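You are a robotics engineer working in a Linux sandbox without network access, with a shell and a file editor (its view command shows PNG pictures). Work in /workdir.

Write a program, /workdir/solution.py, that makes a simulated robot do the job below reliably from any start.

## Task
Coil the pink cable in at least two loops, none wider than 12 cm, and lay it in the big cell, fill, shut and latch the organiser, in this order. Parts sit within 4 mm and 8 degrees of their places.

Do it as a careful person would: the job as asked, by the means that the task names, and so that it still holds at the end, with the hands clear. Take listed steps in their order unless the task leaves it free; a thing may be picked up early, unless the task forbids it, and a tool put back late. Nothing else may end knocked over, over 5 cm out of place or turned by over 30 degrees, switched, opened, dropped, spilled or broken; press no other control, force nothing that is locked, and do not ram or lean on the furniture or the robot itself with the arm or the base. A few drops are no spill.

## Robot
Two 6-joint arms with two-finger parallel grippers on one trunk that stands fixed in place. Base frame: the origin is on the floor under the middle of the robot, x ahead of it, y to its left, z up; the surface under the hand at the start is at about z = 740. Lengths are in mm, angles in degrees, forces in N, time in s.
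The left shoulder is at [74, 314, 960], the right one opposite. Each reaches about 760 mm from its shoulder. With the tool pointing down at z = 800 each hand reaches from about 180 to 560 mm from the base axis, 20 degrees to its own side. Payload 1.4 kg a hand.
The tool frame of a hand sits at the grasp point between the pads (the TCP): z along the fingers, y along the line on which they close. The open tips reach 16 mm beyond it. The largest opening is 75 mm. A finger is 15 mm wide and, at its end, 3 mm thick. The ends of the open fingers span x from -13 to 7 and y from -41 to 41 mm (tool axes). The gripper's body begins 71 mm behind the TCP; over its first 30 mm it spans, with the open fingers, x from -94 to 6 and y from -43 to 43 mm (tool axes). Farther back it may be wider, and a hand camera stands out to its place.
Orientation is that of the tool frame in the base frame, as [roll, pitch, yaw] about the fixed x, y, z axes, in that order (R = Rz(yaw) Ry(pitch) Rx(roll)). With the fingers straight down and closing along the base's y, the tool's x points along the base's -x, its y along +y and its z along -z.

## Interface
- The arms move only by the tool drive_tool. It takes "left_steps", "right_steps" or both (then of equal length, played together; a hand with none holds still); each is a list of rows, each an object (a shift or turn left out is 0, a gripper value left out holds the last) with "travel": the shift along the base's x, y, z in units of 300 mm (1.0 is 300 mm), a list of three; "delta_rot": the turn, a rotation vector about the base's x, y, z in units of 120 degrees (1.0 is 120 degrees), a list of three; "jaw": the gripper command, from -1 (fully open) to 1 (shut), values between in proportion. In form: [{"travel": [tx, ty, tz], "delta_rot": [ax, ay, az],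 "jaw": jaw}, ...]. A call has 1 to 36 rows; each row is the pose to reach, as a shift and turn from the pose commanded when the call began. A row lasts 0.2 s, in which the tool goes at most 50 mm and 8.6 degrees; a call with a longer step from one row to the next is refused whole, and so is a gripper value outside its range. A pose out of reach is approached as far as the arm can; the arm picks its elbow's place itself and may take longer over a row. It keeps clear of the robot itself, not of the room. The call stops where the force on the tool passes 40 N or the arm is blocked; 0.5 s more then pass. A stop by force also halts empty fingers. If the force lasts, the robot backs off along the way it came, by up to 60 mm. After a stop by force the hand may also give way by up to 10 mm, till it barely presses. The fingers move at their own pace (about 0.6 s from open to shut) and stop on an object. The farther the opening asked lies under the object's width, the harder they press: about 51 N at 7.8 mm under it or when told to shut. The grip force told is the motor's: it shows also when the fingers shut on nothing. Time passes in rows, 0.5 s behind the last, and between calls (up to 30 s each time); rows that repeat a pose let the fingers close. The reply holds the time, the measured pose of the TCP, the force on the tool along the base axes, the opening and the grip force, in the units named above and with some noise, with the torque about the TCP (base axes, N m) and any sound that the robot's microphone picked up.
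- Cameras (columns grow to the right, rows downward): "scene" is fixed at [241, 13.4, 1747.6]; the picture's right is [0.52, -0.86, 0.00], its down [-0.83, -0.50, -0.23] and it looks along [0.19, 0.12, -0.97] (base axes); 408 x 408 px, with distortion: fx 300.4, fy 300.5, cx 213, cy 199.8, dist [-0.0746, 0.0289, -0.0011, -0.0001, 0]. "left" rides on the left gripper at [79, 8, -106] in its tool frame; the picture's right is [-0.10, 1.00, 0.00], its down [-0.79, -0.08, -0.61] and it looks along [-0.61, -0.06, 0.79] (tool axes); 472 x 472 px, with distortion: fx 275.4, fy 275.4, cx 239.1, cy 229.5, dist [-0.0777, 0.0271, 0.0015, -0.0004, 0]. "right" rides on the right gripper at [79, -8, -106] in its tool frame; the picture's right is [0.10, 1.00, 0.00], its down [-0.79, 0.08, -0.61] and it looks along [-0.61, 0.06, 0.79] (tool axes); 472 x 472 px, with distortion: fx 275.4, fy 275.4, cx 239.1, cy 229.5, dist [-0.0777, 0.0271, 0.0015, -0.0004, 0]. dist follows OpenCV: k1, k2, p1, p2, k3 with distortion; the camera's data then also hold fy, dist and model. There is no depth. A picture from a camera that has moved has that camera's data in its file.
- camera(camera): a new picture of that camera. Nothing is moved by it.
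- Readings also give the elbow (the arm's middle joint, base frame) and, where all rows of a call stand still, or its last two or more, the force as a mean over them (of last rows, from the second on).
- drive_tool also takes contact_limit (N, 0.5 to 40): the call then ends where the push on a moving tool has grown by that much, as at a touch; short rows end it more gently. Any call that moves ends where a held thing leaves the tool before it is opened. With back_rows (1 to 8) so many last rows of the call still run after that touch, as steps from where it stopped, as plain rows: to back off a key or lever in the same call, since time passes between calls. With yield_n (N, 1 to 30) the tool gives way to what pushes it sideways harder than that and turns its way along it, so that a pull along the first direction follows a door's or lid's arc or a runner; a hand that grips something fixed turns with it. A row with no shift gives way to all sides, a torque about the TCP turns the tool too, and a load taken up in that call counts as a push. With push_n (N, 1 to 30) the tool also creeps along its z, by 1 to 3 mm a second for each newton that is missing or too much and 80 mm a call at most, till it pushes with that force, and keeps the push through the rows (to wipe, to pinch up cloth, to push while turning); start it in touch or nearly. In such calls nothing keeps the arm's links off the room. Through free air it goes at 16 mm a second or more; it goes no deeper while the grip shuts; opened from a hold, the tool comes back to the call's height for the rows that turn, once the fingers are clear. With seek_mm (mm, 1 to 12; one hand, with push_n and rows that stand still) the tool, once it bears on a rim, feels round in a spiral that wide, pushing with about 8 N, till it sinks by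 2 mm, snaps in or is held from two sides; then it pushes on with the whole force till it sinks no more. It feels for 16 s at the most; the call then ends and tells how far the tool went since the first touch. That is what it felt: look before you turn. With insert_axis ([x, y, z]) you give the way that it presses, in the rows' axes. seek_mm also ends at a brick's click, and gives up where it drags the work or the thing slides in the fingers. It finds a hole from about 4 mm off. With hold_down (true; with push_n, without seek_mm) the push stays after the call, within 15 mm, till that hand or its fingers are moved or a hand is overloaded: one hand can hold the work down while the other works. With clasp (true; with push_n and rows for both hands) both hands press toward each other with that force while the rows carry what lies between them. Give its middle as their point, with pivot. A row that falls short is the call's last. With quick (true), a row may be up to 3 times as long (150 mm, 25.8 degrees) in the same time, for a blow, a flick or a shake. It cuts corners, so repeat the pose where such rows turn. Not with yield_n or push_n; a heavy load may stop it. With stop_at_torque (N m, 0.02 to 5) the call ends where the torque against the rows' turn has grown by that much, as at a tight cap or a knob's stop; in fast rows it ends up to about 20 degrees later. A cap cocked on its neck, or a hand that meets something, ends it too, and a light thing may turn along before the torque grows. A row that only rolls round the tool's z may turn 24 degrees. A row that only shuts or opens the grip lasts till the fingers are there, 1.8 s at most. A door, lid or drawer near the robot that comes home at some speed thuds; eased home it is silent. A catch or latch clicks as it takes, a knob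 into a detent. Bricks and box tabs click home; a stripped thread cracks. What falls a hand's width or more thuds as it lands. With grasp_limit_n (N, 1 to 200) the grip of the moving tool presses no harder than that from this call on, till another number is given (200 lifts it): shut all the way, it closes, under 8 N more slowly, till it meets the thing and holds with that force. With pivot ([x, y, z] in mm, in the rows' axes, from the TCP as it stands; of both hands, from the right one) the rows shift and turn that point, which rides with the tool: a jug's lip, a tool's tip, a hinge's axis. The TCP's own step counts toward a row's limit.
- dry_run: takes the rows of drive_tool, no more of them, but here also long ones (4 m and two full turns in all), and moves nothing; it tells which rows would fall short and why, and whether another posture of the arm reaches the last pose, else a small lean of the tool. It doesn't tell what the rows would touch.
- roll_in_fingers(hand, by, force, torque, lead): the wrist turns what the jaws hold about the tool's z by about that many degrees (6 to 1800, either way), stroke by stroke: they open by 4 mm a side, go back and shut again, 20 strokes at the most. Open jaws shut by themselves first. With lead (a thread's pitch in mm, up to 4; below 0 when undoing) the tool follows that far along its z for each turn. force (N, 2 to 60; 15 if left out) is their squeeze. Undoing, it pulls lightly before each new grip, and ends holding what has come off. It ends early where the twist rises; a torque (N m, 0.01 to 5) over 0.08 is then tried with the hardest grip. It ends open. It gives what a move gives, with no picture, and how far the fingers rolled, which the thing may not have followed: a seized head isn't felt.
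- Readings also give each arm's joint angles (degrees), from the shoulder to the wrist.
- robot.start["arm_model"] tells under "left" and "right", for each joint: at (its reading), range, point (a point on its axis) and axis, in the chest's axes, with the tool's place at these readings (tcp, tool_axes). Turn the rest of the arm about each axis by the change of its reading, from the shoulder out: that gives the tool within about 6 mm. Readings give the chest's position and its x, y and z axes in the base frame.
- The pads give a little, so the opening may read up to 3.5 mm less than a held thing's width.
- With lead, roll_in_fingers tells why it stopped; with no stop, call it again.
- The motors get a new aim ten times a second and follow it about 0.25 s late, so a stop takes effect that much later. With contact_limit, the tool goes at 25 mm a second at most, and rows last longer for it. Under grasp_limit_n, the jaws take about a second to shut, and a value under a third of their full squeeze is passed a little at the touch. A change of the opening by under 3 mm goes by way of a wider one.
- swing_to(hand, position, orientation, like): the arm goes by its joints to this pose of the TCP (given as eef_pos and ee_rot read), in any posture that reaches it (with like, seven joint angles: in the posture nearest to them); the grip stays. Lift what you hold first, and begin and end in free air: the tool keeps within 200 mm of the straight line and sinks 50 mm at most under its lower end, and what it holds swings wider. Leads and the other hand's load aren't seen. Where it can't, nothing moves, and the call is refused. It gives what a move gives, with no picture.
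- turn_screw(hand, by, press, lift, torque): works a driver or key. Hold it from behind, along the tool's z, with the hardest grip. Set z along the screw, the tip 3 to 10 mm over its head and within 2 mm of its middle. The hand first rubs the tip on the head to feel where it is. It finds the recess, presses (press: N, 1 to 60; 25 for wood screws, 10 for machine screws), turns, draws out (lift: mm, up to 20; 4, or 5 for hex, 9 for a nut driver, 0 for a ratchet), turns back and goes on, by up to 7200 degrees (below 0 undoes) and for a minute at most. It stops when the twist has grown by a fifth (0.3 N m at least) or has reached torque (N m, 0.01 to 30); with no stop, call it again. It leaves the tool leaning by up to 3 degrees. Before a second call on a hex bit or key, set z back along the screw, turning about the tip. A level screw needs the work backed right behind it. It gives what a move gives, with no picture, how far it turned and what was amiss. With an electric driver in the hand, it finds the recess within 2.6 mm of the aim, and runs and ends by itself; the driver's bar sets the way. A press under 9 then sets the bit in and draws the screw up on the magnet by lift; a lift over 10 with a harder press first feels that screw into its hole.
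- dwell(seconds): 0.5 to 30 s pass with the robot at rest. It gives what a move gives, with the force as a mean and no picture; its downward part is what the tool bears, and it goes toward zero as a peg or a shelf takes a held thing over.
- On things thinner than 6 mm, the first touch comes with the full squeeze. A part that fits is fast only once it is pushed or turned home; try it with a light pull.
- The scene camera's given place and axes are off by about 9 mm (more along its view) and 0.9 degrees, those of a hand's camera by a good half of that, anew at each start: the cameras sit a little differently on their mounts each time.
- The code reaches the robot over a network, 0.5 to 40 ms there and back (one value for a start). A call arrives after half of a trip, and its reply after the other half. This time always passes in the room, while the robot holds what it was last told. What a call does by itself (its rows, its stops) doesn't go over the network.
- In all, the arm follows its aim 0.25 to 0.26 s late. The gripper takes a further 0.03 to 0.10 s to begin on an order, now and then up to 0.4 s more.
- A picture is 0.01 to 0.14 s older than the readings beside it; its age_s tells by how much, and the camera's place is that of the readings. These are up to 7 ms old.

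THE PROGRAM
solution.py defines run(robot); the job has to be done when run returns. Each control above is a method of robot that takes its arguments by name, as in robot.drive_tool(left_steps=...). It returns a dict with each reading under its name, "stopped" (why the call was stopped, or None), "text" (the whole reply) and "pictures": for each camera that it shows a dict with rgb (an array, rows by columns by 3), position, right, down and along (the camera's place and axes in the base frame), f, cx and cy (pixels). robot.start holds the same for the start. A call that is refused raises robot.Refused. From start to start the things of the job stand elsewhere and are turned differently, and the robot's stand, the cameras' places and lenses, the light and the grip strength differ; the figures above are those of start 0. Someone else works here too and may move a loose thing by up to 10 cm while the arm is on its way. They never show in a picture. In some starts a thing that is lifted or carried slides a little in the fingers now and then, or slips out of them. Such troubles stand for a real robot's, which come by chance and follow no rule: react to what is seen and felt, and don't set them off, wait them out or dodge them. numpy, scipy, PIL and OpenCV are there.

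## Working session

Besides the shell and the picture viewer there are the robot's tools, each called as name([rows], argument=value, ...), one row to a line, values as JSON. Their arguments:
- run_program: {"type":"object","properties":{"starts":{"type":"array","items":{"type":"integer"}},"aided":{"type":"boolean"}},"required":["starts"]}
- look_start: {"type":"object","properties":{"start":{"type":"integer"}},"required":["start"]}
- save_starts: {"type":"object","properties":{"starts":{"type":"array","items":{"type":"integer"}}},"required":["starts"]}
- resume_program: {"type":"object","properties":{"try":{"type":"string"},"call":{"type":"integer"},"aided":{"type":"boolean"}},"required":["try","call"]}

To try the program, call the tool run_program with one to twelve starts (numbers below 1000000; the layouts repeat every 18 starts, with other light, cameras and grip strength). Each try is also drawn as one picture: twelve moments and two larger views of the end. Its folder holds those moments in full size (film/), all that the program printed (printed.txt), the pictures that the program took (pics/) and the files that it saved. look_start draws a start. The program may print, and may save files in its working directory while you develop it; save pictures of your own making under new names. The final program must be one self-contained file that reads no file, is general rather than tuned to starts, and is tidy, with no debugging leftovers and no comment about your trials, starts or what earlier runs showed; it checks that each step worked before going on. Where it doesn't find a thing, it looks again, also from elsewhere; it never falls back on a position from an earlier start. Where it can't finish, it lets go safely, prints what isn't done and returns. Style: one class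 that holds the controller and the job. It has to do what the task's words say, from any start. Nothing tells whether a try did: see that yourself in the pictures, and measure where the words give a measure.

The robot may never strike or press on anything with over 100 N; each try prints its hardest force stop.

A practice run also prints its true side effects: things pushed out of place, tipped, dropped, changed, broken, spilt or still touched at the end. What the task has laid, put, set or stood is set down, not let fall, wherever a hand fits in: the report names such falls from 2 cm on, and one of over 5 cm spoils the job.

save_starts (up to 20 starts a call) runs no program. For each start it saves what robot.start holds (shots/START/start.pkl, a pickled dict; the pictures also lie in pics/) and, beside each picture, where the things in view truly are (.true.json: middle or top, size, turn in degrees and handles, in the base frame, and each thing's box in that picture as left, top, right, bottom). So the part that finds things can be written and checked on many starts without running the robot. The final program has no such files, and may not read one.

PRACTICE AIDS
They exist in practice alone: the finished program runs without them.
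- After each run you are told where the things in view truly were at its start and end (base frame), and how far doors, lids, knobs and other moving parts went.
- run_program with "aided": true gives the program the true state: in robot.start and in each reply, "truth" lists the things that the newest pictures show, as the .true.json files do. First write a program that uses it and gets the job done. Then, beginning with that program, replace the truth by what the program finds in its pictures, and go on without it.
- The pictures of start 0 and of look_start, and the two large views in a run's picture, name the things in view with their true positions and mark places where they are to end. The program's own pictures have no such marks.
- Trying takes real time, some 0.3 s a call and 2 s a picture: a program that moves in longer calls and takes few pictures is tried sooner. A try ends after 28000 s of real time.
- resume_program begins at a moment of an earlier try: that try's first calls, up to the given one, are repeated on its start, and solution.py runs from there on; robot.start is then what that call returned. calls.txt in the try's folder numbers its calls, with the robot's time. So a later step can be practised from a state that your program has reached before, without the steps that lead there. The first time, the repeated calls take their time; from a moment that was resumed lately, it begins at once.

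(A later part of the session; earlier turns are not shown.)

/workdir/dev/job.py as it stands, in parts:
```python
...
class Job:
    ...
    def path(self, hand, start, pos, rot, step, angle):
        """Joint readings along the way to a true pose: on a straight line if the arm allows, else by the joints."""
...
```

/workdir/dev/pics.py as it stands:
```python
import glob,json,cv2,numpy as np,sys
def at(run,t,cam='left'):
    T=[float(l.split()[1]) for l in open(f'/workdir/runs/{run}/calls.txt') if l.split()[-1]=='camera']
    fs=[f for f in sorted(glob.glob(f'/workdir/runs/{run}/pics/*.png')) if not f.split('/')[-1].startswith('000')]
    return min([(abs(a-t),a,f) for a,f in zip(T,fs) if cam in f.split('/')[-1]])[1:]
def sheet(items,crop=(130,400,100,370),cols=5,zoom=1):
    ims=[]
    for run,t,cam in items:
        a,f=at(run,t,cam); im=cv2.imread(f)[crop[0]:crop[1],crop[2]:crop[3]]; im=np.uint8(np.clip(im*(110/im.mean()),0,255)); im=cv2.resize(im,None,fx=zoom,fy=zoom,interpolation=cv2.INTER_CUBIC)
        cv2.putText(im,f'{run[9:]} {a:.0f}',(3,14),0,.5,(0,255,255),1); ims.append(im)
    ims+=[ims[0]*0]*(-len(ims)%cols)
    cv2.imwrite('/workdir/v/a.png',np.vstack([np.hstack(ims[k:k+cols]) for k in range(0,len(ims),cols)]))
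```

View /workdir/v/a.png

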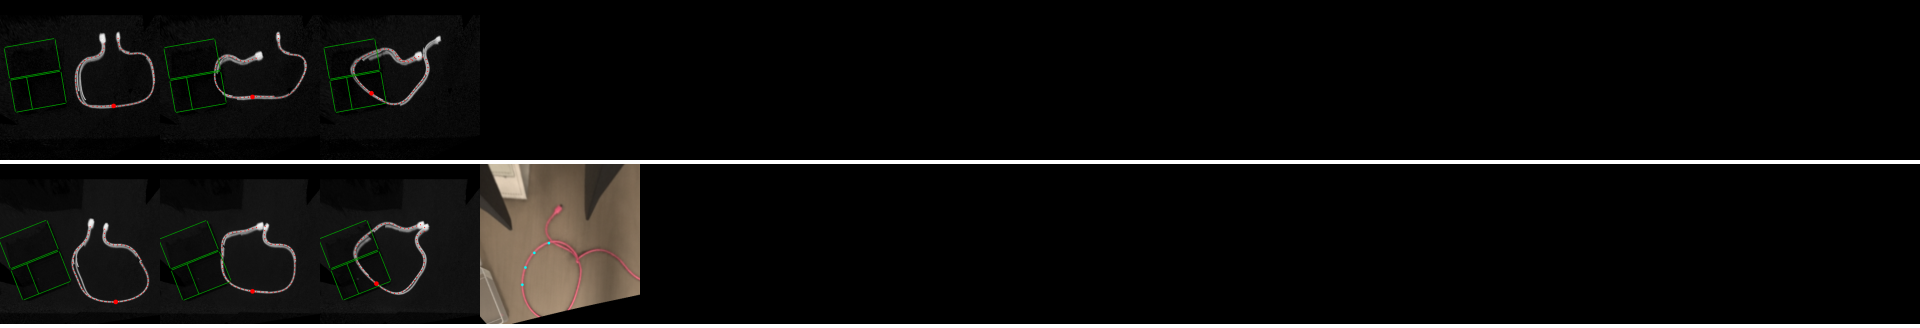

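```bash
cd /workdir && grep -h 'short:' runs/06[6-9]_start*/log.txt | cut -d' ' -f3- | sed 's/[0-9.]\+/N/g' | sort | uniq -c | sort -rn | head; grep -l -i -e 'left the' -e 'leaves' -e 'slip' runs/0[4-6]*/log.txt | tr '\n' ' '; grep -h -i -e 'left the' -e 'leaves' -e 'slip' runs/0[4-6]*/log.txt | grep -v Failed | cut -c1-200 | head; grep -H 'short:' runs/06[7-9]_start*/log.txt | grep -v 'meet\|reach' | cut -c6-60 | tr '\n' ';'; echo; grep -H ' holds' runs/06[7-9]_start*/log.txt | awk '$5<13' | cut -c6-70; cat v6/log1.txt
```

```text
     11 N []
     11 N ['row N (row N: the arm would meet the other arm; short by N mm and N degrees)']
      2 N ['row N (right hand): the force on the tool passed its limit at N N (the readings are from after the stop); the commanded pose is now the measured one']
      2 N ["row N (row N: the arm would meet the robot's body; short by N mm and N degrees)"]
      1 N ['row N (left hand): the arm was blocked (arm near the other arm); the commanded pose is now the measured one']
      1 N ["row N (row N: the arm can't take that pose from this posture; short by N mm and N degrees)"]
runs/040_start103/log.txt runs/040_start31/log.txt runs/057_start9/log.txt runs/058_start6/log.txt runs/069_start23/log.txt 44.4 short: 7 ["left joints allow a turn about the tool's z of: [100.0, -140.0]", 'stopped in row 1 (right hand): the held thing left the tool; the commanded pose is now the measured one']
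174.5 short: 6 ["left joints allow a turn about the tool's z of: [20.0, -220.0]", "right joints allow a turn about the tool's z of: [120.0, -120.0]", 'stopped in row 5 (right hand): the held thing lef
98.4 short: 134 ['row 4 (left hand): the held thing left the tool; the commanded pose is now the measured one']
124.7 short: 151 ['row 3 (left hand): the held thing left the tool; the commanded pose is now the measured one']
68.6 short: 107 ['row 4 (left hand): the held thing left the tool; the commanded pose is now the measured one']
067_start18/log.txt:192.4 short: 67 [];067_start18/log.txt:196.1 short: 49 [];067_start18/log.txt:198.8 short: 115 [];067_start18/log.txt:234.9 short: 77 [];067_start18/log.txt:240.1 short: 50 [];067_start18/log.txt:241.4 short: 45 ['row 3 (right hand;068_start23/log.txt:770.2 short: 46 [];068_start23/log.txt:771.2 short: 57 [];069_start0/log.txt:295.4 short: 46 [];069_start0/log.txt:298.9 short: 48 [];069_start0/log.txt:361.0 short: 45 [];069_start0/log.txt:364.4 short: 45 [];069_start29/log.txt:261.7 short: 29 ['row 16 (left hand;
067_start12/log.txt:130.8 holds left 226 0.8
067_start12/log.txt:162.0 holds left 219 1.3
067_start12/log.txt:253.3 holds right 168 1.0
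067_start12/log.txt:343.9 holds right 201 1.3
067_start16/log.txt:124.3 holds left 271 2.2
067_start16/log.txt:155.2 holds left 250 1.4
067_start16/log.txt:243.5 holds right 250 1.4
067_start18/log.txt:99.0 holds left 245 1.3
067_start18/log.txt:130.9 holds left 232 1.3
067_start18/log.txt:217.7 holds left 183 0.9
067_start18/log.txt:281.2 holds left 247 1.1
067_start19/log.txt:105.1 holds left 219 1.6
067_start19/log.txt:136.7 holds left 203 1.6
067_start19/log.txt:246.8 holds right 226 1.2
067_start19/log.txt:360.1 holds right 422 1.6
067_start29/log.txt:123.6 holds left 139 0.0
067_start29/log.txt:156.1 holds left 0 0.0
067_start29/log.txt:219.0 holds left 150 0.0
067_start29/log.txt:249.5 holds left 81 0.0
067_start29/log.txt:281.7 holds left 0 0.0
067_start29/log.txt:346.8 holds left 0 0.0
067_start3/log.txt:127.1 holds left 216 1.1
067_start3/log.txt:158.9 holds left 203 1.1
067_start38/log.txt:105.8 holds left 217 0.8
067_start38/log.txt:137.5 holds left 203 1.1
067_start4/log.txt:104.5 holds left 217 2.1
067_start4/log.txt:135.3 holds left 237 1.2
067_start4/log.txt:220.8 holds right 241 1.2
067_start4/log.txt:307.1 holds right 286 1.2
067_start45/log.txt:141.7 holds left 238 0.9
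067_start45/log.txt:173.2 holds left 209 1.2
067_start51/log.txt:141.0 holds left 242 0.0
067_start51/log.txt:172.1 holds left 192 1.6
067_start53/log.txt:106.5 holds left 197 2.0
068_start13/log.txt:352.0 holds left 0.0 0 0.0
068_start38/log.txt:415.9 holds left 7.2 1 0.0
068_start45/log.txt:600.7 holds left 0.0 0 2.0
069_start23/log.txt:315.9 holds left 0.0 0 0.0 37.0
069_start7/log.txt:121.8 holds left 0.0 0 0.0 39.7
069_start7/log.txt:182.8 holds left 0.0 0 0.0 38.6
069_start7/log.txt:243.7 holds left 2.0 0 0.0 43.1
```

```bash
cd /workdir && python - <<'Q'
import sys; sys.path.insert(0,'dev')
from pics import *
sheet([('069_start0',t,'right') for t in (132,155.9,172,175.8,177.6,185.8)]+[('069_start7',t,'left') for t in (121.8,182.8)],crop=(0,400,0,472),cols=4)
Q
grep -v -e 'sweep' -e relocate runs/069_start7/log.txt | sed -n 3,28p | cut -c1-110; cat v6/log1.txt
```

```text
52.5 room 8 0
70.8 room 0 0
78.3 cable [ 428. -249.] 26 15 0 1
80.7 grip [ 428.  -248.8  744. ] 25 (25.408894669878958, 0, 25.408894669878958)
108.4 cable [ 491. -211.] -56 18 0 1
110.4 left grip (0, array([ -20. , -157.9]), array([ 80., 260.,  12.]))
115.3 strand left [ 286.5 -163.8] 80 0.59 [ 275.9 -161.2  775.5]
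121.8 holds left 0.0 0 0.0 39.7
135.5 cable [ 491. -211.] -56 18 0 1
138.0 grip [ 492.1 -209.2  744. ] -57 (-56.72222250236538, 0, -56.72222250236538)
169.4 cable [ 498. -207.] -56 18 0 1
171.2 left grip (0, array([ -32.2, -155.6]), array([ 78., 258.,  12.]))
176.1 strand left [ 273.9 -161.3] 78 0.6 [ 266.2 -159.   770.5]
182.8 holds left 0.0 0 0.0 38.6
196.2 cable [ 498. -207.] -56 19 0 1
198.6 grip [ 498.7 -205.5  744. ] -57 (-56.78799833138622, 0, -56.78799833138622)
229.9 cable [ 489. -211.] -62 17 0 1
232.0 left grip (0, array([ -40.9, -158.9]), array([ 77., 257.,  12.]))
236.9 strand left [ 266.  -164.7] 77 0.63 [ 264.1 -164.1  760.5]
243.7 holds left 2.0 0 0.0 43.1
257.7 cable [ 488. -210.] -62 18 0 1
260.1 grip [ 490.  -209.2  744. ] -63 (-62.66266133790312, 0, -62.66266133790312)
291.7 cable [ 493. -206.] -61 18 0 1
293.6 left grip (0, array([ -46.3, -159.7]), array([ 77., 257.,  12.]))
298.5 strand left [ 261.1 -166.1] 77 0.64 [ 261.1 -166.1  755.5]
305.1 holds left 10.0 68 1.8 55.5
```

View /workdir/v/a.png

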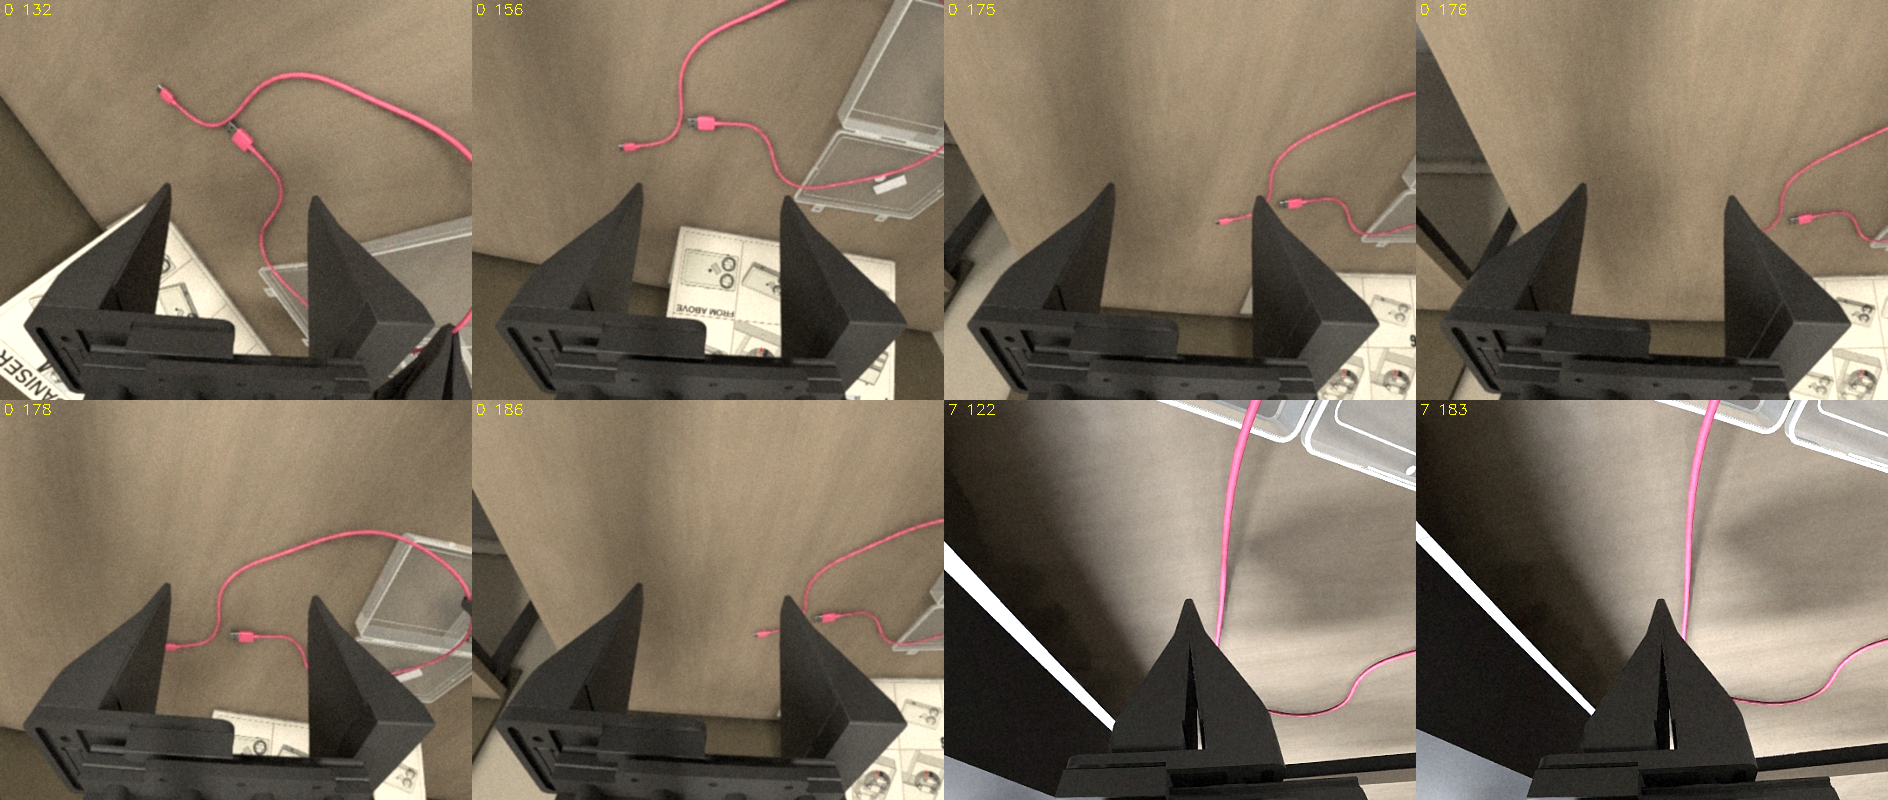

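```bash
cd /workdir; cat v6/log1.txt; ps aux | grep m6.py | head -3; nproc
```

```text
Bg median 10.8 10.5 8.9 7.4
2
```

```bash
cd /workdir; sed -n 1,600p dev/job.py
```

```text
"""Coil the pink cable, pack the cable organiser, shut it and latch it."""
from itertools import product

import cv2
import numpy as np
from scipy import ndimage as ndi
from scipy.spatial.transform import Rotation

HANDS = ('left', 'right')
SIDE = {'left': 1, 'right': -1}
OTHER = {'left': 'right', 'right': 'left'}
JOINTS = [0, 1, 3, 4, 5, 6]         # the joints that move, among the seven readings
TABLE = 740.0
RIM = 767.0                         # top of the organiser's walls
TIP = 16.0                          # the fingertips reach this far beyond the TCP
CAMERA = np.array([79.0, 0.0, -106.0])
HINGE = 66.0                        # behind the middle of the big cell
LID_OPEN = 188.4
PAD = np.array([0.0, 0.0, 13.0])    # where the fingertips pinch, in the tool frame
CABLE = 885.0
ELBOW_BENT = 34.0                   # the least bend of the elbow that keeps the arm from being stretched
MAP_CENTRE, MAP_HALF = np.array([400.0, -180.0]), np.array([280, 460])
OUTLINE = np.array([[90, 7, -126], [90, -7, -126], [-88, 46, -72], [-88, -46, -72], [-3, 51, -56], [-3, -51, -56],
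                    [0, 22, 5], [0, -22, 5], [-57, 27, -173], [-57, -27, -173], [-100, 0, -165]], float)
BALLS = np.array([[-3, 0, 8, 12], [-12, 0, -15, 20], [-25, 0, -42, 30], [-15, 22, -86, 25], [-15, -22, -86, 25],
                  [-70, 22, -86, 25], [-70, -22, -86, 25], [-44, 0, -135, 42], [-44, 0, -190, 45], [-95, 0, -165, 35],
                  [-44, 0, -250, 45], [85, 0, -118, 28], [40, 0, -115, 20]], float)
FINGER = np.array([[7, 39, 16], [7, 55, -40], [7, 60, -60], [-60, 38, -60], [-9, 38, 14]], float)
LEANS = np.array([lean for lean in product(range(-48, 49, 8), repeat=2) if np.hypot(*lean) < 52])
MIDDLE = 400.0
WHITE_PLUG = np.array([-3.5, 11.3, 752.0])      # where the white cable is gripped, from its middle
HOLES = np.array([14.5, 11.5, 758.0])           # between the two holes in that plug's shell
LATCHES = {'left': 89.0, 'right': -23.0}        # how far left of the big cell each hand's latch sits
SMALL_CELL = np.array([100.5, -31.5, 0.0])      # the empty one, as (left, back) from the big cell
PITCH = -12                         # how the left hand leans as it takes the middle of the cable
PLUG_WIDTH = {1: 11.0, -1: 16.5}    # of the half that is laid round to the left, and of the other
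HOLD = 80.0                         # how far behind the plug the cable is held to be laid
LOBES = {1: dict(kinks=((40, 138), (125, 112)), drop=-77, aside=-15,
                 anchor=(55, 25, 45), yaw=8, pull=-85, total=510, hold=((52, 30), (41, 18)),
                 path=[(-18, -41, 224, 209), (71, -49, 177, 98), (33, -26, 96, 65), (-37, -21, 96, 17), (-1, -23, 32, 3), (-15, -25, 10, 10)]),
         -1: dict(kinks=((40, 138), (125, 122)), drop=-85, aside=32,
                  anchor=(8, 35, 45), yaw=24, pull=-70, total=458, hold=((54, 30), (45, 20)),
                  path=[(-16, -70, 228, 195), (45, -58, 179, 112), (33, -33, 94, 68), (-25, -10, 105, 12), (-15, -17, 38, 10), (-22, -20, 10, 15)])}


def turn(axis, degrees):
    """Rotation matrix about 'x', 'y', 'z' or a unit vector."""
    axis = np.eye(3)['xyz'.index(axis)] if isinstance(axis, str) else np.asarray(axis, float)
    x, y, z = axis
    cross = np.array([[0, -z, y], [z, 0, -x], [-y, x, 0]])
    angle = np.radians(degrees)
    return np.eye(3) + np.sin(angle) * cross + (1 - np.cos(angle)) * cross @ cross


def spin(vector):
    """Rotation matrix of a rotation vector in degrees."""
    return Rotation.from_rotvec(vector, degrees=True).as_matrix()


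def twist(matrix):
    """Rotation vector, in degrees, of a rotation matrix."""
    return Rotation.from_matrix(matrix).as_rotvec(degrees=True)


def facing(yaw, lean=0.0, roll=0.0):
    """Tool axes with the fingers down, the camera behind them as seen along yaw, and the tips leaning ahead."""
    return turn('z', yaw) @ turn('y', -lean) @ turn('x', roll) @ np.diag([-1.0, 1.0, -1.0])


def heading(degrees):
    return np.array([np.cos(np.radians(degrees)), np.sin(np.radians(degrees))])


def bearing(vector):
    return np.degrees(np.arctan2(vector[1], vector[0]))


def wrap(degrees):
    return (degrees + 180.0) % 360.0 - 180.0


def lid_point(along, depth, angle=LID_OPEN):
    """(back, height) of a point of the lid, `along` from the hinge and `depth` outside its rim."""
    c, s = heading(angle)
    return HINGE - along * c + depth * s, RIM + along * s + depth * c


def frame(right, left, near, far):
    """The four sides of a rectangle that runs from right to left, and between two (back, height) points."""
    near, far = np.array(near, float), np.array(far, float)
    trim = 4 * (far - near) / np.linalg.norm(far - near)
    return [((right + 4, *near), (left - 4, *near)), ((right + 4, *far), (left - 4, *far)),
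            ((right, *(near + trim)), (right, *(far - trim))), ((left, *(near + trim)), (left, *(far - trim)))]


def lid_lines(angle):
    """Bright lines of the lid: its rim, and the ridge on its top."""
    return np.array(frame(-67, 133.2, lid_point(2.2, 0.9, angle), lid_point(127.4, 0.9, angle))
                    + frame(-54.9, 121.6, lid_point(12.5, 7, angle), lid_point(116.5, 7, angle)))


def organiser_lines():
    """Bright lines of the open organiser as (left, back, height) from the middle of the big cell."""
    lines = frame(-67, 133.5, (-63, RIM), (63, RIM))
    lines += [((66.9, -61, 766.2), (66.9, 61, 766.2)), ((69, 0, 766.2), (131.5, 0, 766.2))]
    lines += frame(-54.9, 121.6, (-50.6, 741.2), (50.6, 741.2))
    return np.vstack([lines, lid_lines(LID_OPEN)])


def bundle_pattern():
    """Points on and round the strapped white cable, as (left, back, height) from its middle, and how bright each is."""
    left, back = np.mgrid[-32:33, -32:33].reshape(2, -1) * 1.0
    radius = np.hypot(left, back)
    shade, height = np.select([radius < 17, radius < 26.5], [0.15, 0.65], 0.3), np.where(radius < 28, 750.0, 747.0)
    for right_end, left_end, front, rear, top, bright in ((-4, 4, -26, -17, 752, 0.0), (-13, 7, 2, 18, 758.5, 1.0),
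                                                          (8, 19, 4, 15, 758, 0.25), (-22, -13, 8, 11, 757, 0.9),
                                                          (-7, 8, -18, -8, 758, 1.0), (-13, -8, -17, -9, 757, 0.25),
                                                          (8, 18, -15, -12, 757, 0.9)):
        inside = (left >= right_end) & (left <= left_end) & (back >= front) & (back <= rear)
        shade[inside], height[inside] = bright, top
    return np.c_[left - 1, back + 1, height][radius < 32], shade[radius < 32]


BUNDLE, BUNDLE_SHADE = bundle_pattern()
LINES = organiser_lines()
RIM_LINES, BODY_LINES = 6, 10       # how many of the lines belong to the rim, and to the body


class Job:
    """The controller of the two arms and the job that they do."""

    class Failed(Exception):
        """A step could not be finished."""

    def __init__(self, robot):
        self.robot = robot
        self.reply = robot.start
        chest = np.array(robot.start['chest position'], float)
        self.arm = {}
        for hand in HANDS:
            model = robot.start['arm_model'][hand]
            axes = np.array(model['axis'], float)[JOINTS]
            self.arm[hand] = dict(
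                at=np.array(model['at'], float)[JOINTS], range=np.array(model['range'], float)[JOINTS],
                points=np.array(model['point'], float)[JOINTS] + chest,
                axes=axes / np.linalg.norm(axes, axis=1)[:, None], tcp=np.array(model['tcp'], float) + chest,
                tool=Rotation.from_matrix(np.array(model['tool_axes'], float).T).as_matrix())
        self.error = {hand: np.zeros(12) for hand in HANDS}     # joint offsets; camera shift and turn on its mount
        self.command, self.target, self.aims = {}, {}, {}       # where each hand was sent: as read, truly, as joints
        for hand in HANDS:
            self.resume(hand)
        self.level = {hand: 0.0 for hand in HANDS}              # how much higher than reckoned the tips touch
        self.clicks = 0                                         # how many moves were heard to make a click
        self.lift = 0.0                                         # how much higher than it is the organiser last looked
        self.kinks = {1: [], -1: []}                            # where each half of the pink cable has been bent
        self.ends = {}                                          # where the plug of each half is thought to be
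        self.box = None                                         # x, y of the big cell and the heading of its back

    # ---------------------------------------------------------------- kinematics

    def chain(self, hand, angles):
        """Tool pose at these joint angles, with a point on each joint's axis and that axis."""
        arm = self.arm[hand]
        rot, shift, points, axes = np.eye(3), np.zeros(3), [], []
        for point, axis, change in zip(arm['points'], arm['axes'], angles - arm['at']):
            points.append(rot @ point + shift)
            axes.append(rot @ axis)
            step = turn(axis, change)
            shift = rot @ (point - step @ point) + shift
            rot = rot @ step
        return rot @ arm['tcp'] + shift, rot @ arm['tool'], np.array(points), np.array(axes)

    def solve(self, hand, pos, rot, margin=2.0, seed=None, loose=False):
        """Joint readings that truly put the tool at this pose, or None; if loose, as near to the pose as they get."""
        arm, offset, lever = self.arm[hand], self.error[hand][:6], 60 if loose else 150
        low, high = np.maximum(arm['range'][:, 0] + margin, [-180, -180, ELBOW_BENT, -180, 0, -180]), arm['range'][:, 1] - margin
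        if seed is None:
            base = bearing(pos[:2] - arm['points'][0, :2]) * arm['axes'][0, 2]
            wrist = wrap(bearing(-rot[:2, 0]) - base * arm['axes'][0, 2]) * np.sign(arm['axes'][5, 2])
            seed = [base, 25, 95, 55, 90, wrist]
        angles = np.clip(seed, low, high)
        for _ in range(30):
            p, r, points, axes = self.chain(hand, angles + offset)
            miss = np.r_[pos - p, np.radians(twist(rot @ r.T)) * lever]
            size = np.linalg.norm(miss)
            if size < 0.1:
                return angles
            jac = np.vstack([np.cross(axes, p - points).T, axes.T * lever])
            pull = jac.T @ miss
            jac[:, (angles <= low) & (pull < 0) | (angles >= high) & (pull > 0)] = 0
            step = np.linalg.solve(jac.T @ jac + (400 if loose else 25) * np.eye(6), jac.T @ miss * min(1, 100 / size))
            angles = np.clip(angles + np.degrees(step), low, high)
        return angles if loose else None

    def reachable(self, hand, pos, rot, margin=4.0):
        """Whether the arm reaches this pose with the hand clear of the robot's platform and of the other hand."""
        if self.platform_gap(pos, rot) < -8 or self.hand_gap(pos, rot, *self.pose(OTHER[hand])) < 10:
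            return False
        angles = self.solve(hand, np.asarray(pos, float), rot, margin)
        if angles is None:
            return False
        read = self.chain(hand, angles)[:2]
        return self.platform_gap(*read) > 4 and self.hand_gap(*read, *self.reading(OTHER[hand])) > 18

    @staticmethod
    def platform_gap(pos, rot):
        points = pos + OUTLINE @ rot.T
        return np.hypot(np.maximum(points[:, 0] - 143, 0), np.maximum(np.abs(points[:, 2] - 827) - 25, 0)).min() - 34

    @staticmethod
    def hand_gap(pos, rot, other_pos, other_rot):
        ours, theirs = pos + BALLS[:, :3] @ rot.T, other_pos + BALLS[:, :3] @ other_rot.T
        return (np.linalg.norm(ours[:, None] - theirs, axis=2) - BALLS[:, 3:] - BALLS[:, 3]).min()

    def angles(self, hand):
        return np.array(self.reply[hand + '_joint angles'], float)[JOINTS]

    def reading(self, hand):
        return (np.array(self.reply[hand + '_eef_pos'], float),
                Rotation.from_euler('xyz', self.reply[hand + '_ee_rot'], degrees=True).as_matrix())

    def corrected(self, hand, angles, pos, rot):
        """Where something on the hand truly is that is read at this pose."""
        p0, r0, _, _ = self.chain(hand, angles)
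        p1, r1, _, _ = self.chain(hand, angles + self.error[hand][:6])
        fix = r1 @ r0.T
        return p1 + fix @ (pos - p0), fix @ rot

    def pose(self, hand):
        return self.corrected(hand, self.angles(hand), *self.reading(hand))

    def opening(self, hand):
        return self.reply[hand + '_grip_width']

    # ---------------------------------------------------------------- motion

    def swivel(self, hand, angles):
        """How far the first and the last joint together turn a hand about the vertical."""
        signs = np.sign(self.arm[hand]['axes'][:, 2])
        return angles[0] * signs[0] + angles[5] * signs[5]

    def path(self, hand, start, pos, rot, step, angle):
        """Joint readings along the way to a true pose: on a straight line if the arm allows, else by the joints."""
        end = self.solve(hand, pos, rot, 1.5)
        if end is None:
            end = self.solve(hand, pos, rot, 1.5, start, loose=True)
        (p0, r0, _, _), (p1, r1, _, _) = (self.chain(hand, angles + self.error[hand][:6]) for angles in (start, end))
        total = r1 @ r0.T
        yaw = bearing([total[0, 0] + total[1, 1], total[1, 0] - total[0, 1]])
        wanted = self.swivel(hand, end) - self.swivel(hand, start)
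        yaw = wanted + wrap(yaw - wanted)       # the way round that the wrist's range allows
        tilt = twist(turn('z', -yaw) @ total)
        swing = np.hypot(abs(yaw) + abs(tilt[2]), np.linalg.norm(tilt[:2]))
        shares = np.linspace(0, 1, int(max(np.linalg.norm(p1 - p0) / step, swing / angle)) + 2)[1:]
        plain = start + shares[:, None] * (end - start)
        straight = [self.solve(hand, p0 + (p1 - p0) * share, turn('z', yaw * share) @ spin(tilt * share) @ r0, 1.0, seed)
                    for share, seed in zip(shares, plain)]
        return list(plain) if any(angles is None for angles in straight) else straight

    def drive(self, hand, *goals, step=45.0, angle=8.0, jaw=None, hold=0, **options):
        """Take a hand through true poses (position, axes), then hold for some rows; False if it stops or falls short."""
        way, poses = [self.aims[hand]], [self.command[hand]]
        for pos, rot in goals:
            way += self.path(hand, way[-1], np.array(pos, float), rot, step, angle)
        for angles in way[1:]:
            (p0, r0), (p1, r1, _, _) = poses[-1], self.chain(hand, angles)
            p1[0] += max(0.0, 4 - self.platform_gap(p1, r1))
            swing = twist(r1 @ r0.T)
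            count = int(max(np.linalg.norm(p1 - p0) / 49.5, np.linalg.norm(swing) / 8.5)) + 1
            poses += [(p0 + (p1 - p0) * share, spin(swing * share) @ r0) for share in np.arange(1, count + 1) / count]
        self.aims[hand], self.target[hand] = way[-1], self.chain(hand, way[-1] + self.error[hand][:6])[:2]
        poses = poses[1:] + poses[-1:] * hold
< truncated lines 273-361 >
...     cv2.fillConvexPoly(view['pink'], np.int32(self.project(view, pos + FINGER * [1, side, 1] @ rot.T)), np.nan)
        return view

    def camera(self, view):
        """True place and axes of the camera that took a view."""
        hand, error = view['hand'], self.error[view['hand']]
        pos, rot = self.corrected(hand, view['angles'], view['pos'], view['rot'])
        tool = self.chain(hand, view['angles'] + error[:6])[1]
        return pos + tool @ error[6:9], spin(tool @ error[9:]) @ rot

    def project(self, view, points, camera=None):
        """Pixels of points in the base frame; those out of sight land outside the picture."""
        pos, rot = camera or self.camera(view)
        local = (np.asarray(points, float) - pos) @ rot
        x, y = (local[..., k] / np.maximum(local[..., 2], 1e-3) for k in (0, 1))
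        r2 = np.minimum(x * x + y * y, 3.0)
        k1, k2, p1, p2, k3 = view['dist']
        radial = 1 + r2 * (k1 + r2 * (k2 + r2 * k3))
        bent = np.stack([x * radial + 2 * p1 * x * y + p2 * (r2 + 2 * x * x),
                         y * radial + 2 * p2 * x * y + p1 * (r2 + 2 * y * y)], -1)
        return np.where((r2 < 3.0)[..., None], bent * view['focal'] + view['middle'], -99.0)

    def overhead(self, view, layer, centre, half, height, yaw=0.0, cell=1.0, fill=0.0):
        """A layer of a view on a level plane: rows run along yaw, columns to the left of it."""
        rows, cols = (np.arange(-(n // cell), n // cell + 1) * cell for n in np.broadcast_to(half, 2))
        flat = centre[:2] + rows[:, None, None] * heading(yaw) + cols[None, :, None] * heading(yaw + 90)
        pixels = self.project(view, np.dstack([flat, height(flat) if callable(height) else np.full(flat.shape[:2], height)])).astype(np.float32)
        return cv2.remap(layer, pixels[..., 0], pixels[..., 1], cv2.INTER_LINEAR, borderValue=fill)

    def aim(self, hand, point, yaw=0.0, lean=0.0, roll=0.0, height=920.0, tilt=np.eye(3)):
        """A reachable pose, leaning more if need be, whose camera has the point in the clear part of its picture."""
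        for extra in (0, 10, 20, 30, 40):
            rot = tilt @ facing(yaw, lean + extra, roll)
            eye, ray = rot @ CAMERA, rot @ np.array([-0.28, 0.0, 0.96])
            pos = np.r_[point[:2] - eye[:2] + ray[:2] * (height + eye[2] - TABLE) / ray[2], height]
            if (pos + rot @ [-130, 0, -130])[0] < 570 and self.reachable(hand, pos, rot):
                return pos, rot
        return None

    def look(self, hand, point, **how):
        """A picture of a place on the table, or None if the hand cannot take it that way."""
        goal = self.aim(hand, np.asarray(point, float), **how)
        if goal is None or not self.move(hand, *goal, jaw=75, hold=1):
            return None
        return self.picture(hand)

    def radial(self, hand, point):
        """Heading from the arm's first axis to a point."""
        return bearing(np.asarray(point)[:2] - self.arm[hand]['points'][0, :2])

    # ---------------------------------------------------------------- the organiser and the calibration

    def placed(self, points, box=None):
        """Base-frame place of (left, back, height) points of the organiser."""
        box = self.box if box is None else box
        points = np.asarray(points, float)
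        flat = box[:2] + points[..., :1] * heading(box[2] + 90) + points[..., 1:2] * heading(box[2])
        return np.concatenate([flat, points[..., 2:] + sum(box[3:])], -1)

    def spot_box(self, view, centre=(330, 20), radius=190, yaws=np.arange(-50, 51, 2.0), lifts=(0,)):
        """Score and pose (x, y, heading, seeming lift) of the best match of the organiser's rim in a view."""
        centre, best, half = np.array(centre, float), (0.0, None), radius + 150
        for yaw, lift in product(yaws, lifts):
            top = self.overhead(view, view['bright'], centre, half, RIM + lift, yaw, 2.0, np.nan)
            ridges = []
            for axis in (0, 1):
                ridge = np.nan_to_num(top - np.maximum(np.roll(top, 2, axis), np.roll(top, -2, axis)))
                ridge = ndi.uniform_filter1d(np.clip(ridge, -0.03, 0.08), 7, 1 - axis)
                ridges.append(ndi.maximum_filter1d(ridge, 3, axis).clip(0))
            score = 0
            for (a, b), weight in zip(LINES[:RIM_LINES, :, 1::-1], (1, 1, 1, 1, 2, 2)):
                axis, length = int(a[0] != b[0]), int(np.linalg.norm(b - a) / 2)
                line = ndi.uniform_filter1d(ridges[axis], length, 1 - axis) * length * weight
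                score = score + np.roll(line, -np.round((a + b) / 4).astype(int), (0, 1))
            score = score[75:-75, 75:-75]
            if score.max() > best[0]:
                back, left = (np.array(np.unravel_index(score.argmax(), score.shape)) - radius // 2) * 2.0
                best = score.max(), np.r_[centre + back * heading(yaw) + left * heading(yaw + 90), yaw, lift]
        return best

    def edges(self, view, box, lines, reach):
        """Points on the organiser's lines, each with the nearest bright ridge in the view and the normal there."""
        counts = (np.linalg.norm(lines[:, 1] - lines[:, 0], axis=1) / 4).astype(int)
        points = np.vstack([np.linspace(a, b, n) for (a, b), n in zip(lines, counts)])
        ahead = points + np.repeat((lines[:, 1] - lines[:, 0]) / counts[:, None], counts, 0)
        pixels = self.project(view, self.placed(points, box))
        along = self.project(view, self.placed(ahead, box)) - pixels
        along /= np.linalg.norm(along, axis=1)[:, None] + 1e-9
        normal = np.c_[-along[:, 1], along[:, 0]]
        offsets = np.arange(-reach - 3, reach + 3.1, 0.5)
        across = pixels[:, None] + offsets[:, None] * normal[:, None]
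        profile = np.mean([ndi.map_coordinates(view['bright'], (across + k * along[:, None]).T[::-1], order=1,
                                               cval=np.nan).T for k in (-2, 0, 2)], 0)
        flanks = profile[:, :-12], profile[:, 12:]
        ridge = np.nan_to_num(profile[:, 6:-6] - 0.6 * np.maximum(*flanks) - 0.4 * np.minimum(*flanks))
        offsets = offsets[6:-6]
        peak = (ridge * np.exp(-0.5 * (offsets / reach) ** 2)).argmax(1)
        inner = np.clip(peak, 1, len(offsets) - 2)
        before, top, after = (ridge[np.arange(len(ridge)), inner + k] for k in (-1, 0, 1))
        offset = offsets[inner] + np.clip(0.25 * (before - after) / np.minimum(before - 2 * top + after, -1e-6), -.5, .5)
        good = (top > 0.04) & (peak == inner)
        return points[good], (pixels + offset[:, None] * normal)[good], normal[good]

    def edge_terms(self, view, box, found):
        """Distances of found edges from the model's, and their slopes for the arm's errors and the box's pose."""
        points, pixels, normal = found
        hand, (pos, rot) = view['hand'], self.camera(view)
        world = self.placed(points, box)
        now = self.project(view, world, (pos, rot))
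        slope = np.stack([((self.project(view, world + 0.1 * e, (pos, rot)) - now) * normal).sum(1) / 0.1
                          for e in np.eye(3)], 1)
        _, tool, pivots, axes = self.chain(hand, view['angles'] + self.error[hand][:6])

        def about(pivot, axis):
            return np.radians((np.cross(axis, world - pivot) * slope).sum(1))
        arm = np.c_[np.transpose([-about(p, a) for p, a in zip(pivots, axes)]), -slope @ tool,
                    np.transpose([-about(pos, a) for a in tool.T])]
        return ((pixels - now) * normal).sum(1), arm, np.c_[slope[:, :2], about(np.r_[box[:2], 0], [0, 0, 1]), slope[:, 2]]

    def fingertips(self, views):
        """Pixels of the two open fingertips, which stand dark in all the views of one hand."""
        grey = np.percentile([view['rgb'].mean(2) / np.median(view['rgb'][:200]) for view in views], 75, 0)
        found = []
        for x, y in np.round(self.tip_pixels(views[0])).astype(int):
            patch = ndi.gaussian_filter(grey[y - 40:y + 60, x - 45:x + 45], 0.7)
            level = 0.55 * np.percentile(patch[-25:], 25) + 0.45 * np.percentile(patch[:25], 15)
            labels = ndi.label(ndi.binary_opening(patch < level, np.ones((2, 2))))[0]
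            rows, cols = np.nonzero(labels == np.bincount(labels[-1], minlength=2)[1:].argmax() + 1)
            found.append([cols[rows < rows.min() + 3].mean() + x - 45, rows.min() + y - 40.5])
        return np.array(found)

    def tip_pixels(self, view):
        """Where the open fingertips should show in a view."""
        pos, rot = self.corrected(view['hand'], view['angles'], *view['tool'])
        return self.project(view, pos + np.array([[6, -39, 15.5], [6, 39, 15.5]]) @ rot.T)

    def tip_terms(self, view, found):
        """Distances of the found fingertips from the model's, and their slopes for the camera's mount."""
        error, now, slopes = self.error[view['hand']], self.tip_pixels(view), []
        for k in range(6, 12):
            error[k] += 0.01
            slopes.append((self.tip_pixels(view) - now).ravel() / 0.01)
            error[k] -= 0.01
        return (found - now).ravel(), np.transpose(slopes)

    def calibrate(self, views):
        """Fit both arms' joint offsets and camera mounts, and the organiser's pose, to its lines in the views."""
        self.box = np.median([view['box'][:3] for view in views], 0)
        prior = np.r_[np.tile([2.0] * 5 + [3.0] + [3.5] * 3 + [0.5] * 3, 2), 100, 100, 100] ** -2.0
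        own = [[view for view in views if view['hand'] == hand] for hand in HANDS]
        tips = [self.fingertips(some) for some in own]
        for first, (count, reach) in enumerate(((RIM_LINES, 6), (RIM_LINES, 8), (RIM_LINES, 5), (None, 5), (None, 3.5),
                                                (None, 2.5), (None, 2.5))):
            found = [self.edges(view, self.box if first else view['box'], LINES[:count], reach) for view in views]
            for scale in (4, 1, 0.4) if first else (100, 10, 3, 1):
                normal = np.diag(prior)
                pull = -prior * np.r_[self.error['left'], self.error['right'], 0, 0, 0]
                for view, edges in zip(views, found):
                    miss, arm, box = self.edge_terms(view, self.box, edges)
                    jac = np.zeros((len(miss), 27))
                    jac[:, 12 * HANDS.index(view['hand']):][:, :12], jac[:, 24:] = arm, box[:, :3]
                    weighted = jac.T * 0.25 / (1 + (miss / (scale * reach / 2)) ** 2)
                    normal, pull = normal + weighted @ jac, pull + weighted @ miss
                    view['fit'] = int((np.abs(miss) < 1).sum())
                for k, (some, seen) in enumerate(zip(own, tips)):
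                    (miss, jac), mount = self.tip_terms(some[0], seen), slice(12 * k + 6, 12 * k + 12)
                    if abs(miss[1] - miss[3]) < 5 and abs(miss[0] - miss[2]) < 18:
                        normal[mount, mount] += 10 * jac.T @ jac
                        pull[mount] += 10 * jac.T @ miss
                step = np.linalg.solve(normal, pull)
                self.error = {hand: self.error[hand] + step[12 * k:12 * k + 12] for k, hand in enumerate(HANDS)}
                self.box = self.box + step[24:]

    def register(self, views, box):
        """Match the organiser in each view and calibrate; again from the result while some views do not fit."""
        for attempt in range(3):
            for view in views:
                view['score'], view['box'] = self.spot_box(view, box[:2], 60, box[2] + np.arange(-14, 15, 2.0),
                                                           np.arange(-32, 33, 8.0))
            good = [view for view in views if view['score'] > 14]
            if any(sum(view['hand'] == hand for view in good) < 3 for hand in HANDS):
                return False
            self.calibrate(good)
            box = self.box
            if min(view['fit'] for view in good) > 200:
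                break
        return np.median([view['fit'] for view in good]) > 150

    def relocate(self, view, radius=100, swing=24):
        """Take the organiser's pose anew from one view; False if that does not show it."""
        score, box = self.spot_box(view, self.box[:2], radius, self.box[2] + np.arange(-swing, swing + 1, 2.0))
        if score < 10:
            self.note('no box', score)
            return False
        for count, reach in ((RIM_LINES, 6), (BODY_LINES, 4), (BODY_LINES, 2.5), (BODY_LINES, 2.5)):
            found = self.edges(view, box, LINES[:count], reach)
            for scale in (4, 1, 0.4):
                miss, _, jac = self.edge_terms(view, box, found)
                weighted = jac.T / (1 + (miss / (scale * reach / 2)) ** 2)
                box = box + np.linalg.solve(weighted @ jac + 0.2 * np.eye(4), weighted @ miss - [0, 0, 0, 0.2 * box[3]])
        self.note('relocate', round(score), np.sum(np.abs(miss) < 1), box[:3] - self.box, round(box[3], 1))
        if np.sum(np.abs(miss) < 1) < 50:
            return False
        self.box, self.lift = box[:3], box[3]
        return True

    def search_box(self):
        """A first guess at the organiser's pose."""
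        for hand in HANDS:
            for point in ((300, 50), (370, 60), (310, -60), (310, 180), (450, 0)):
                view = self.look(hand, point, lean=10, height=960)
                score, found = self.spot_box(view) if view else (0, None)
                if score > 20:
                    return found
            self.park(hand)
        raise self.Failed('the organiser was not found')

    def survey(self):
        """Find the organiser and calibrate both arms on it."""
        for higher in (0, 25, -15):
            for hand in sorted(HANDS, key=lambda h: -SIDE[h] * self.pose(h)[0][1]):
                self.park(hand)
            views, box = [], self.search_box()
            middle = self.placed([30, 25, TABLE], box)
            for hand, side in SIDE.items():
                self.park(OTHER[hand])
                for swing, lean, roll, height in ((70, 0, 0, 930), (45, 20, 0, 940), (20, 0, 18, 890), (0, 0, 0, 870),
                                                  (-10, 25, 0, 900), (-45, 0, -12, 910), (-70, 0, 0, 930)):
                    views.append(self.look(hand, middle, yaw=self.radial(hand, middle) + side * swing, lean=lean,
                                           roll=side * roll, height=height + higher))
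            self.park('right')
            views = list(filter(None, views))
            if self.register(views, box):
                self.target = {hand: self.chain(hand, self.aims[hand] + self.error[hand][:6])[:2] for hand in HANDS}
                self.note('box', self.box, [(round(view['score']), view.get('fit')) for view in views], *self.error.values())
                return views
            self.error = {hand: np.zeros(12) for hand in HANDS}
        raise self.Failed('the arms could not be calibrated on the organiser')

    # ---------------------------------------------------------------- the pink cable
```

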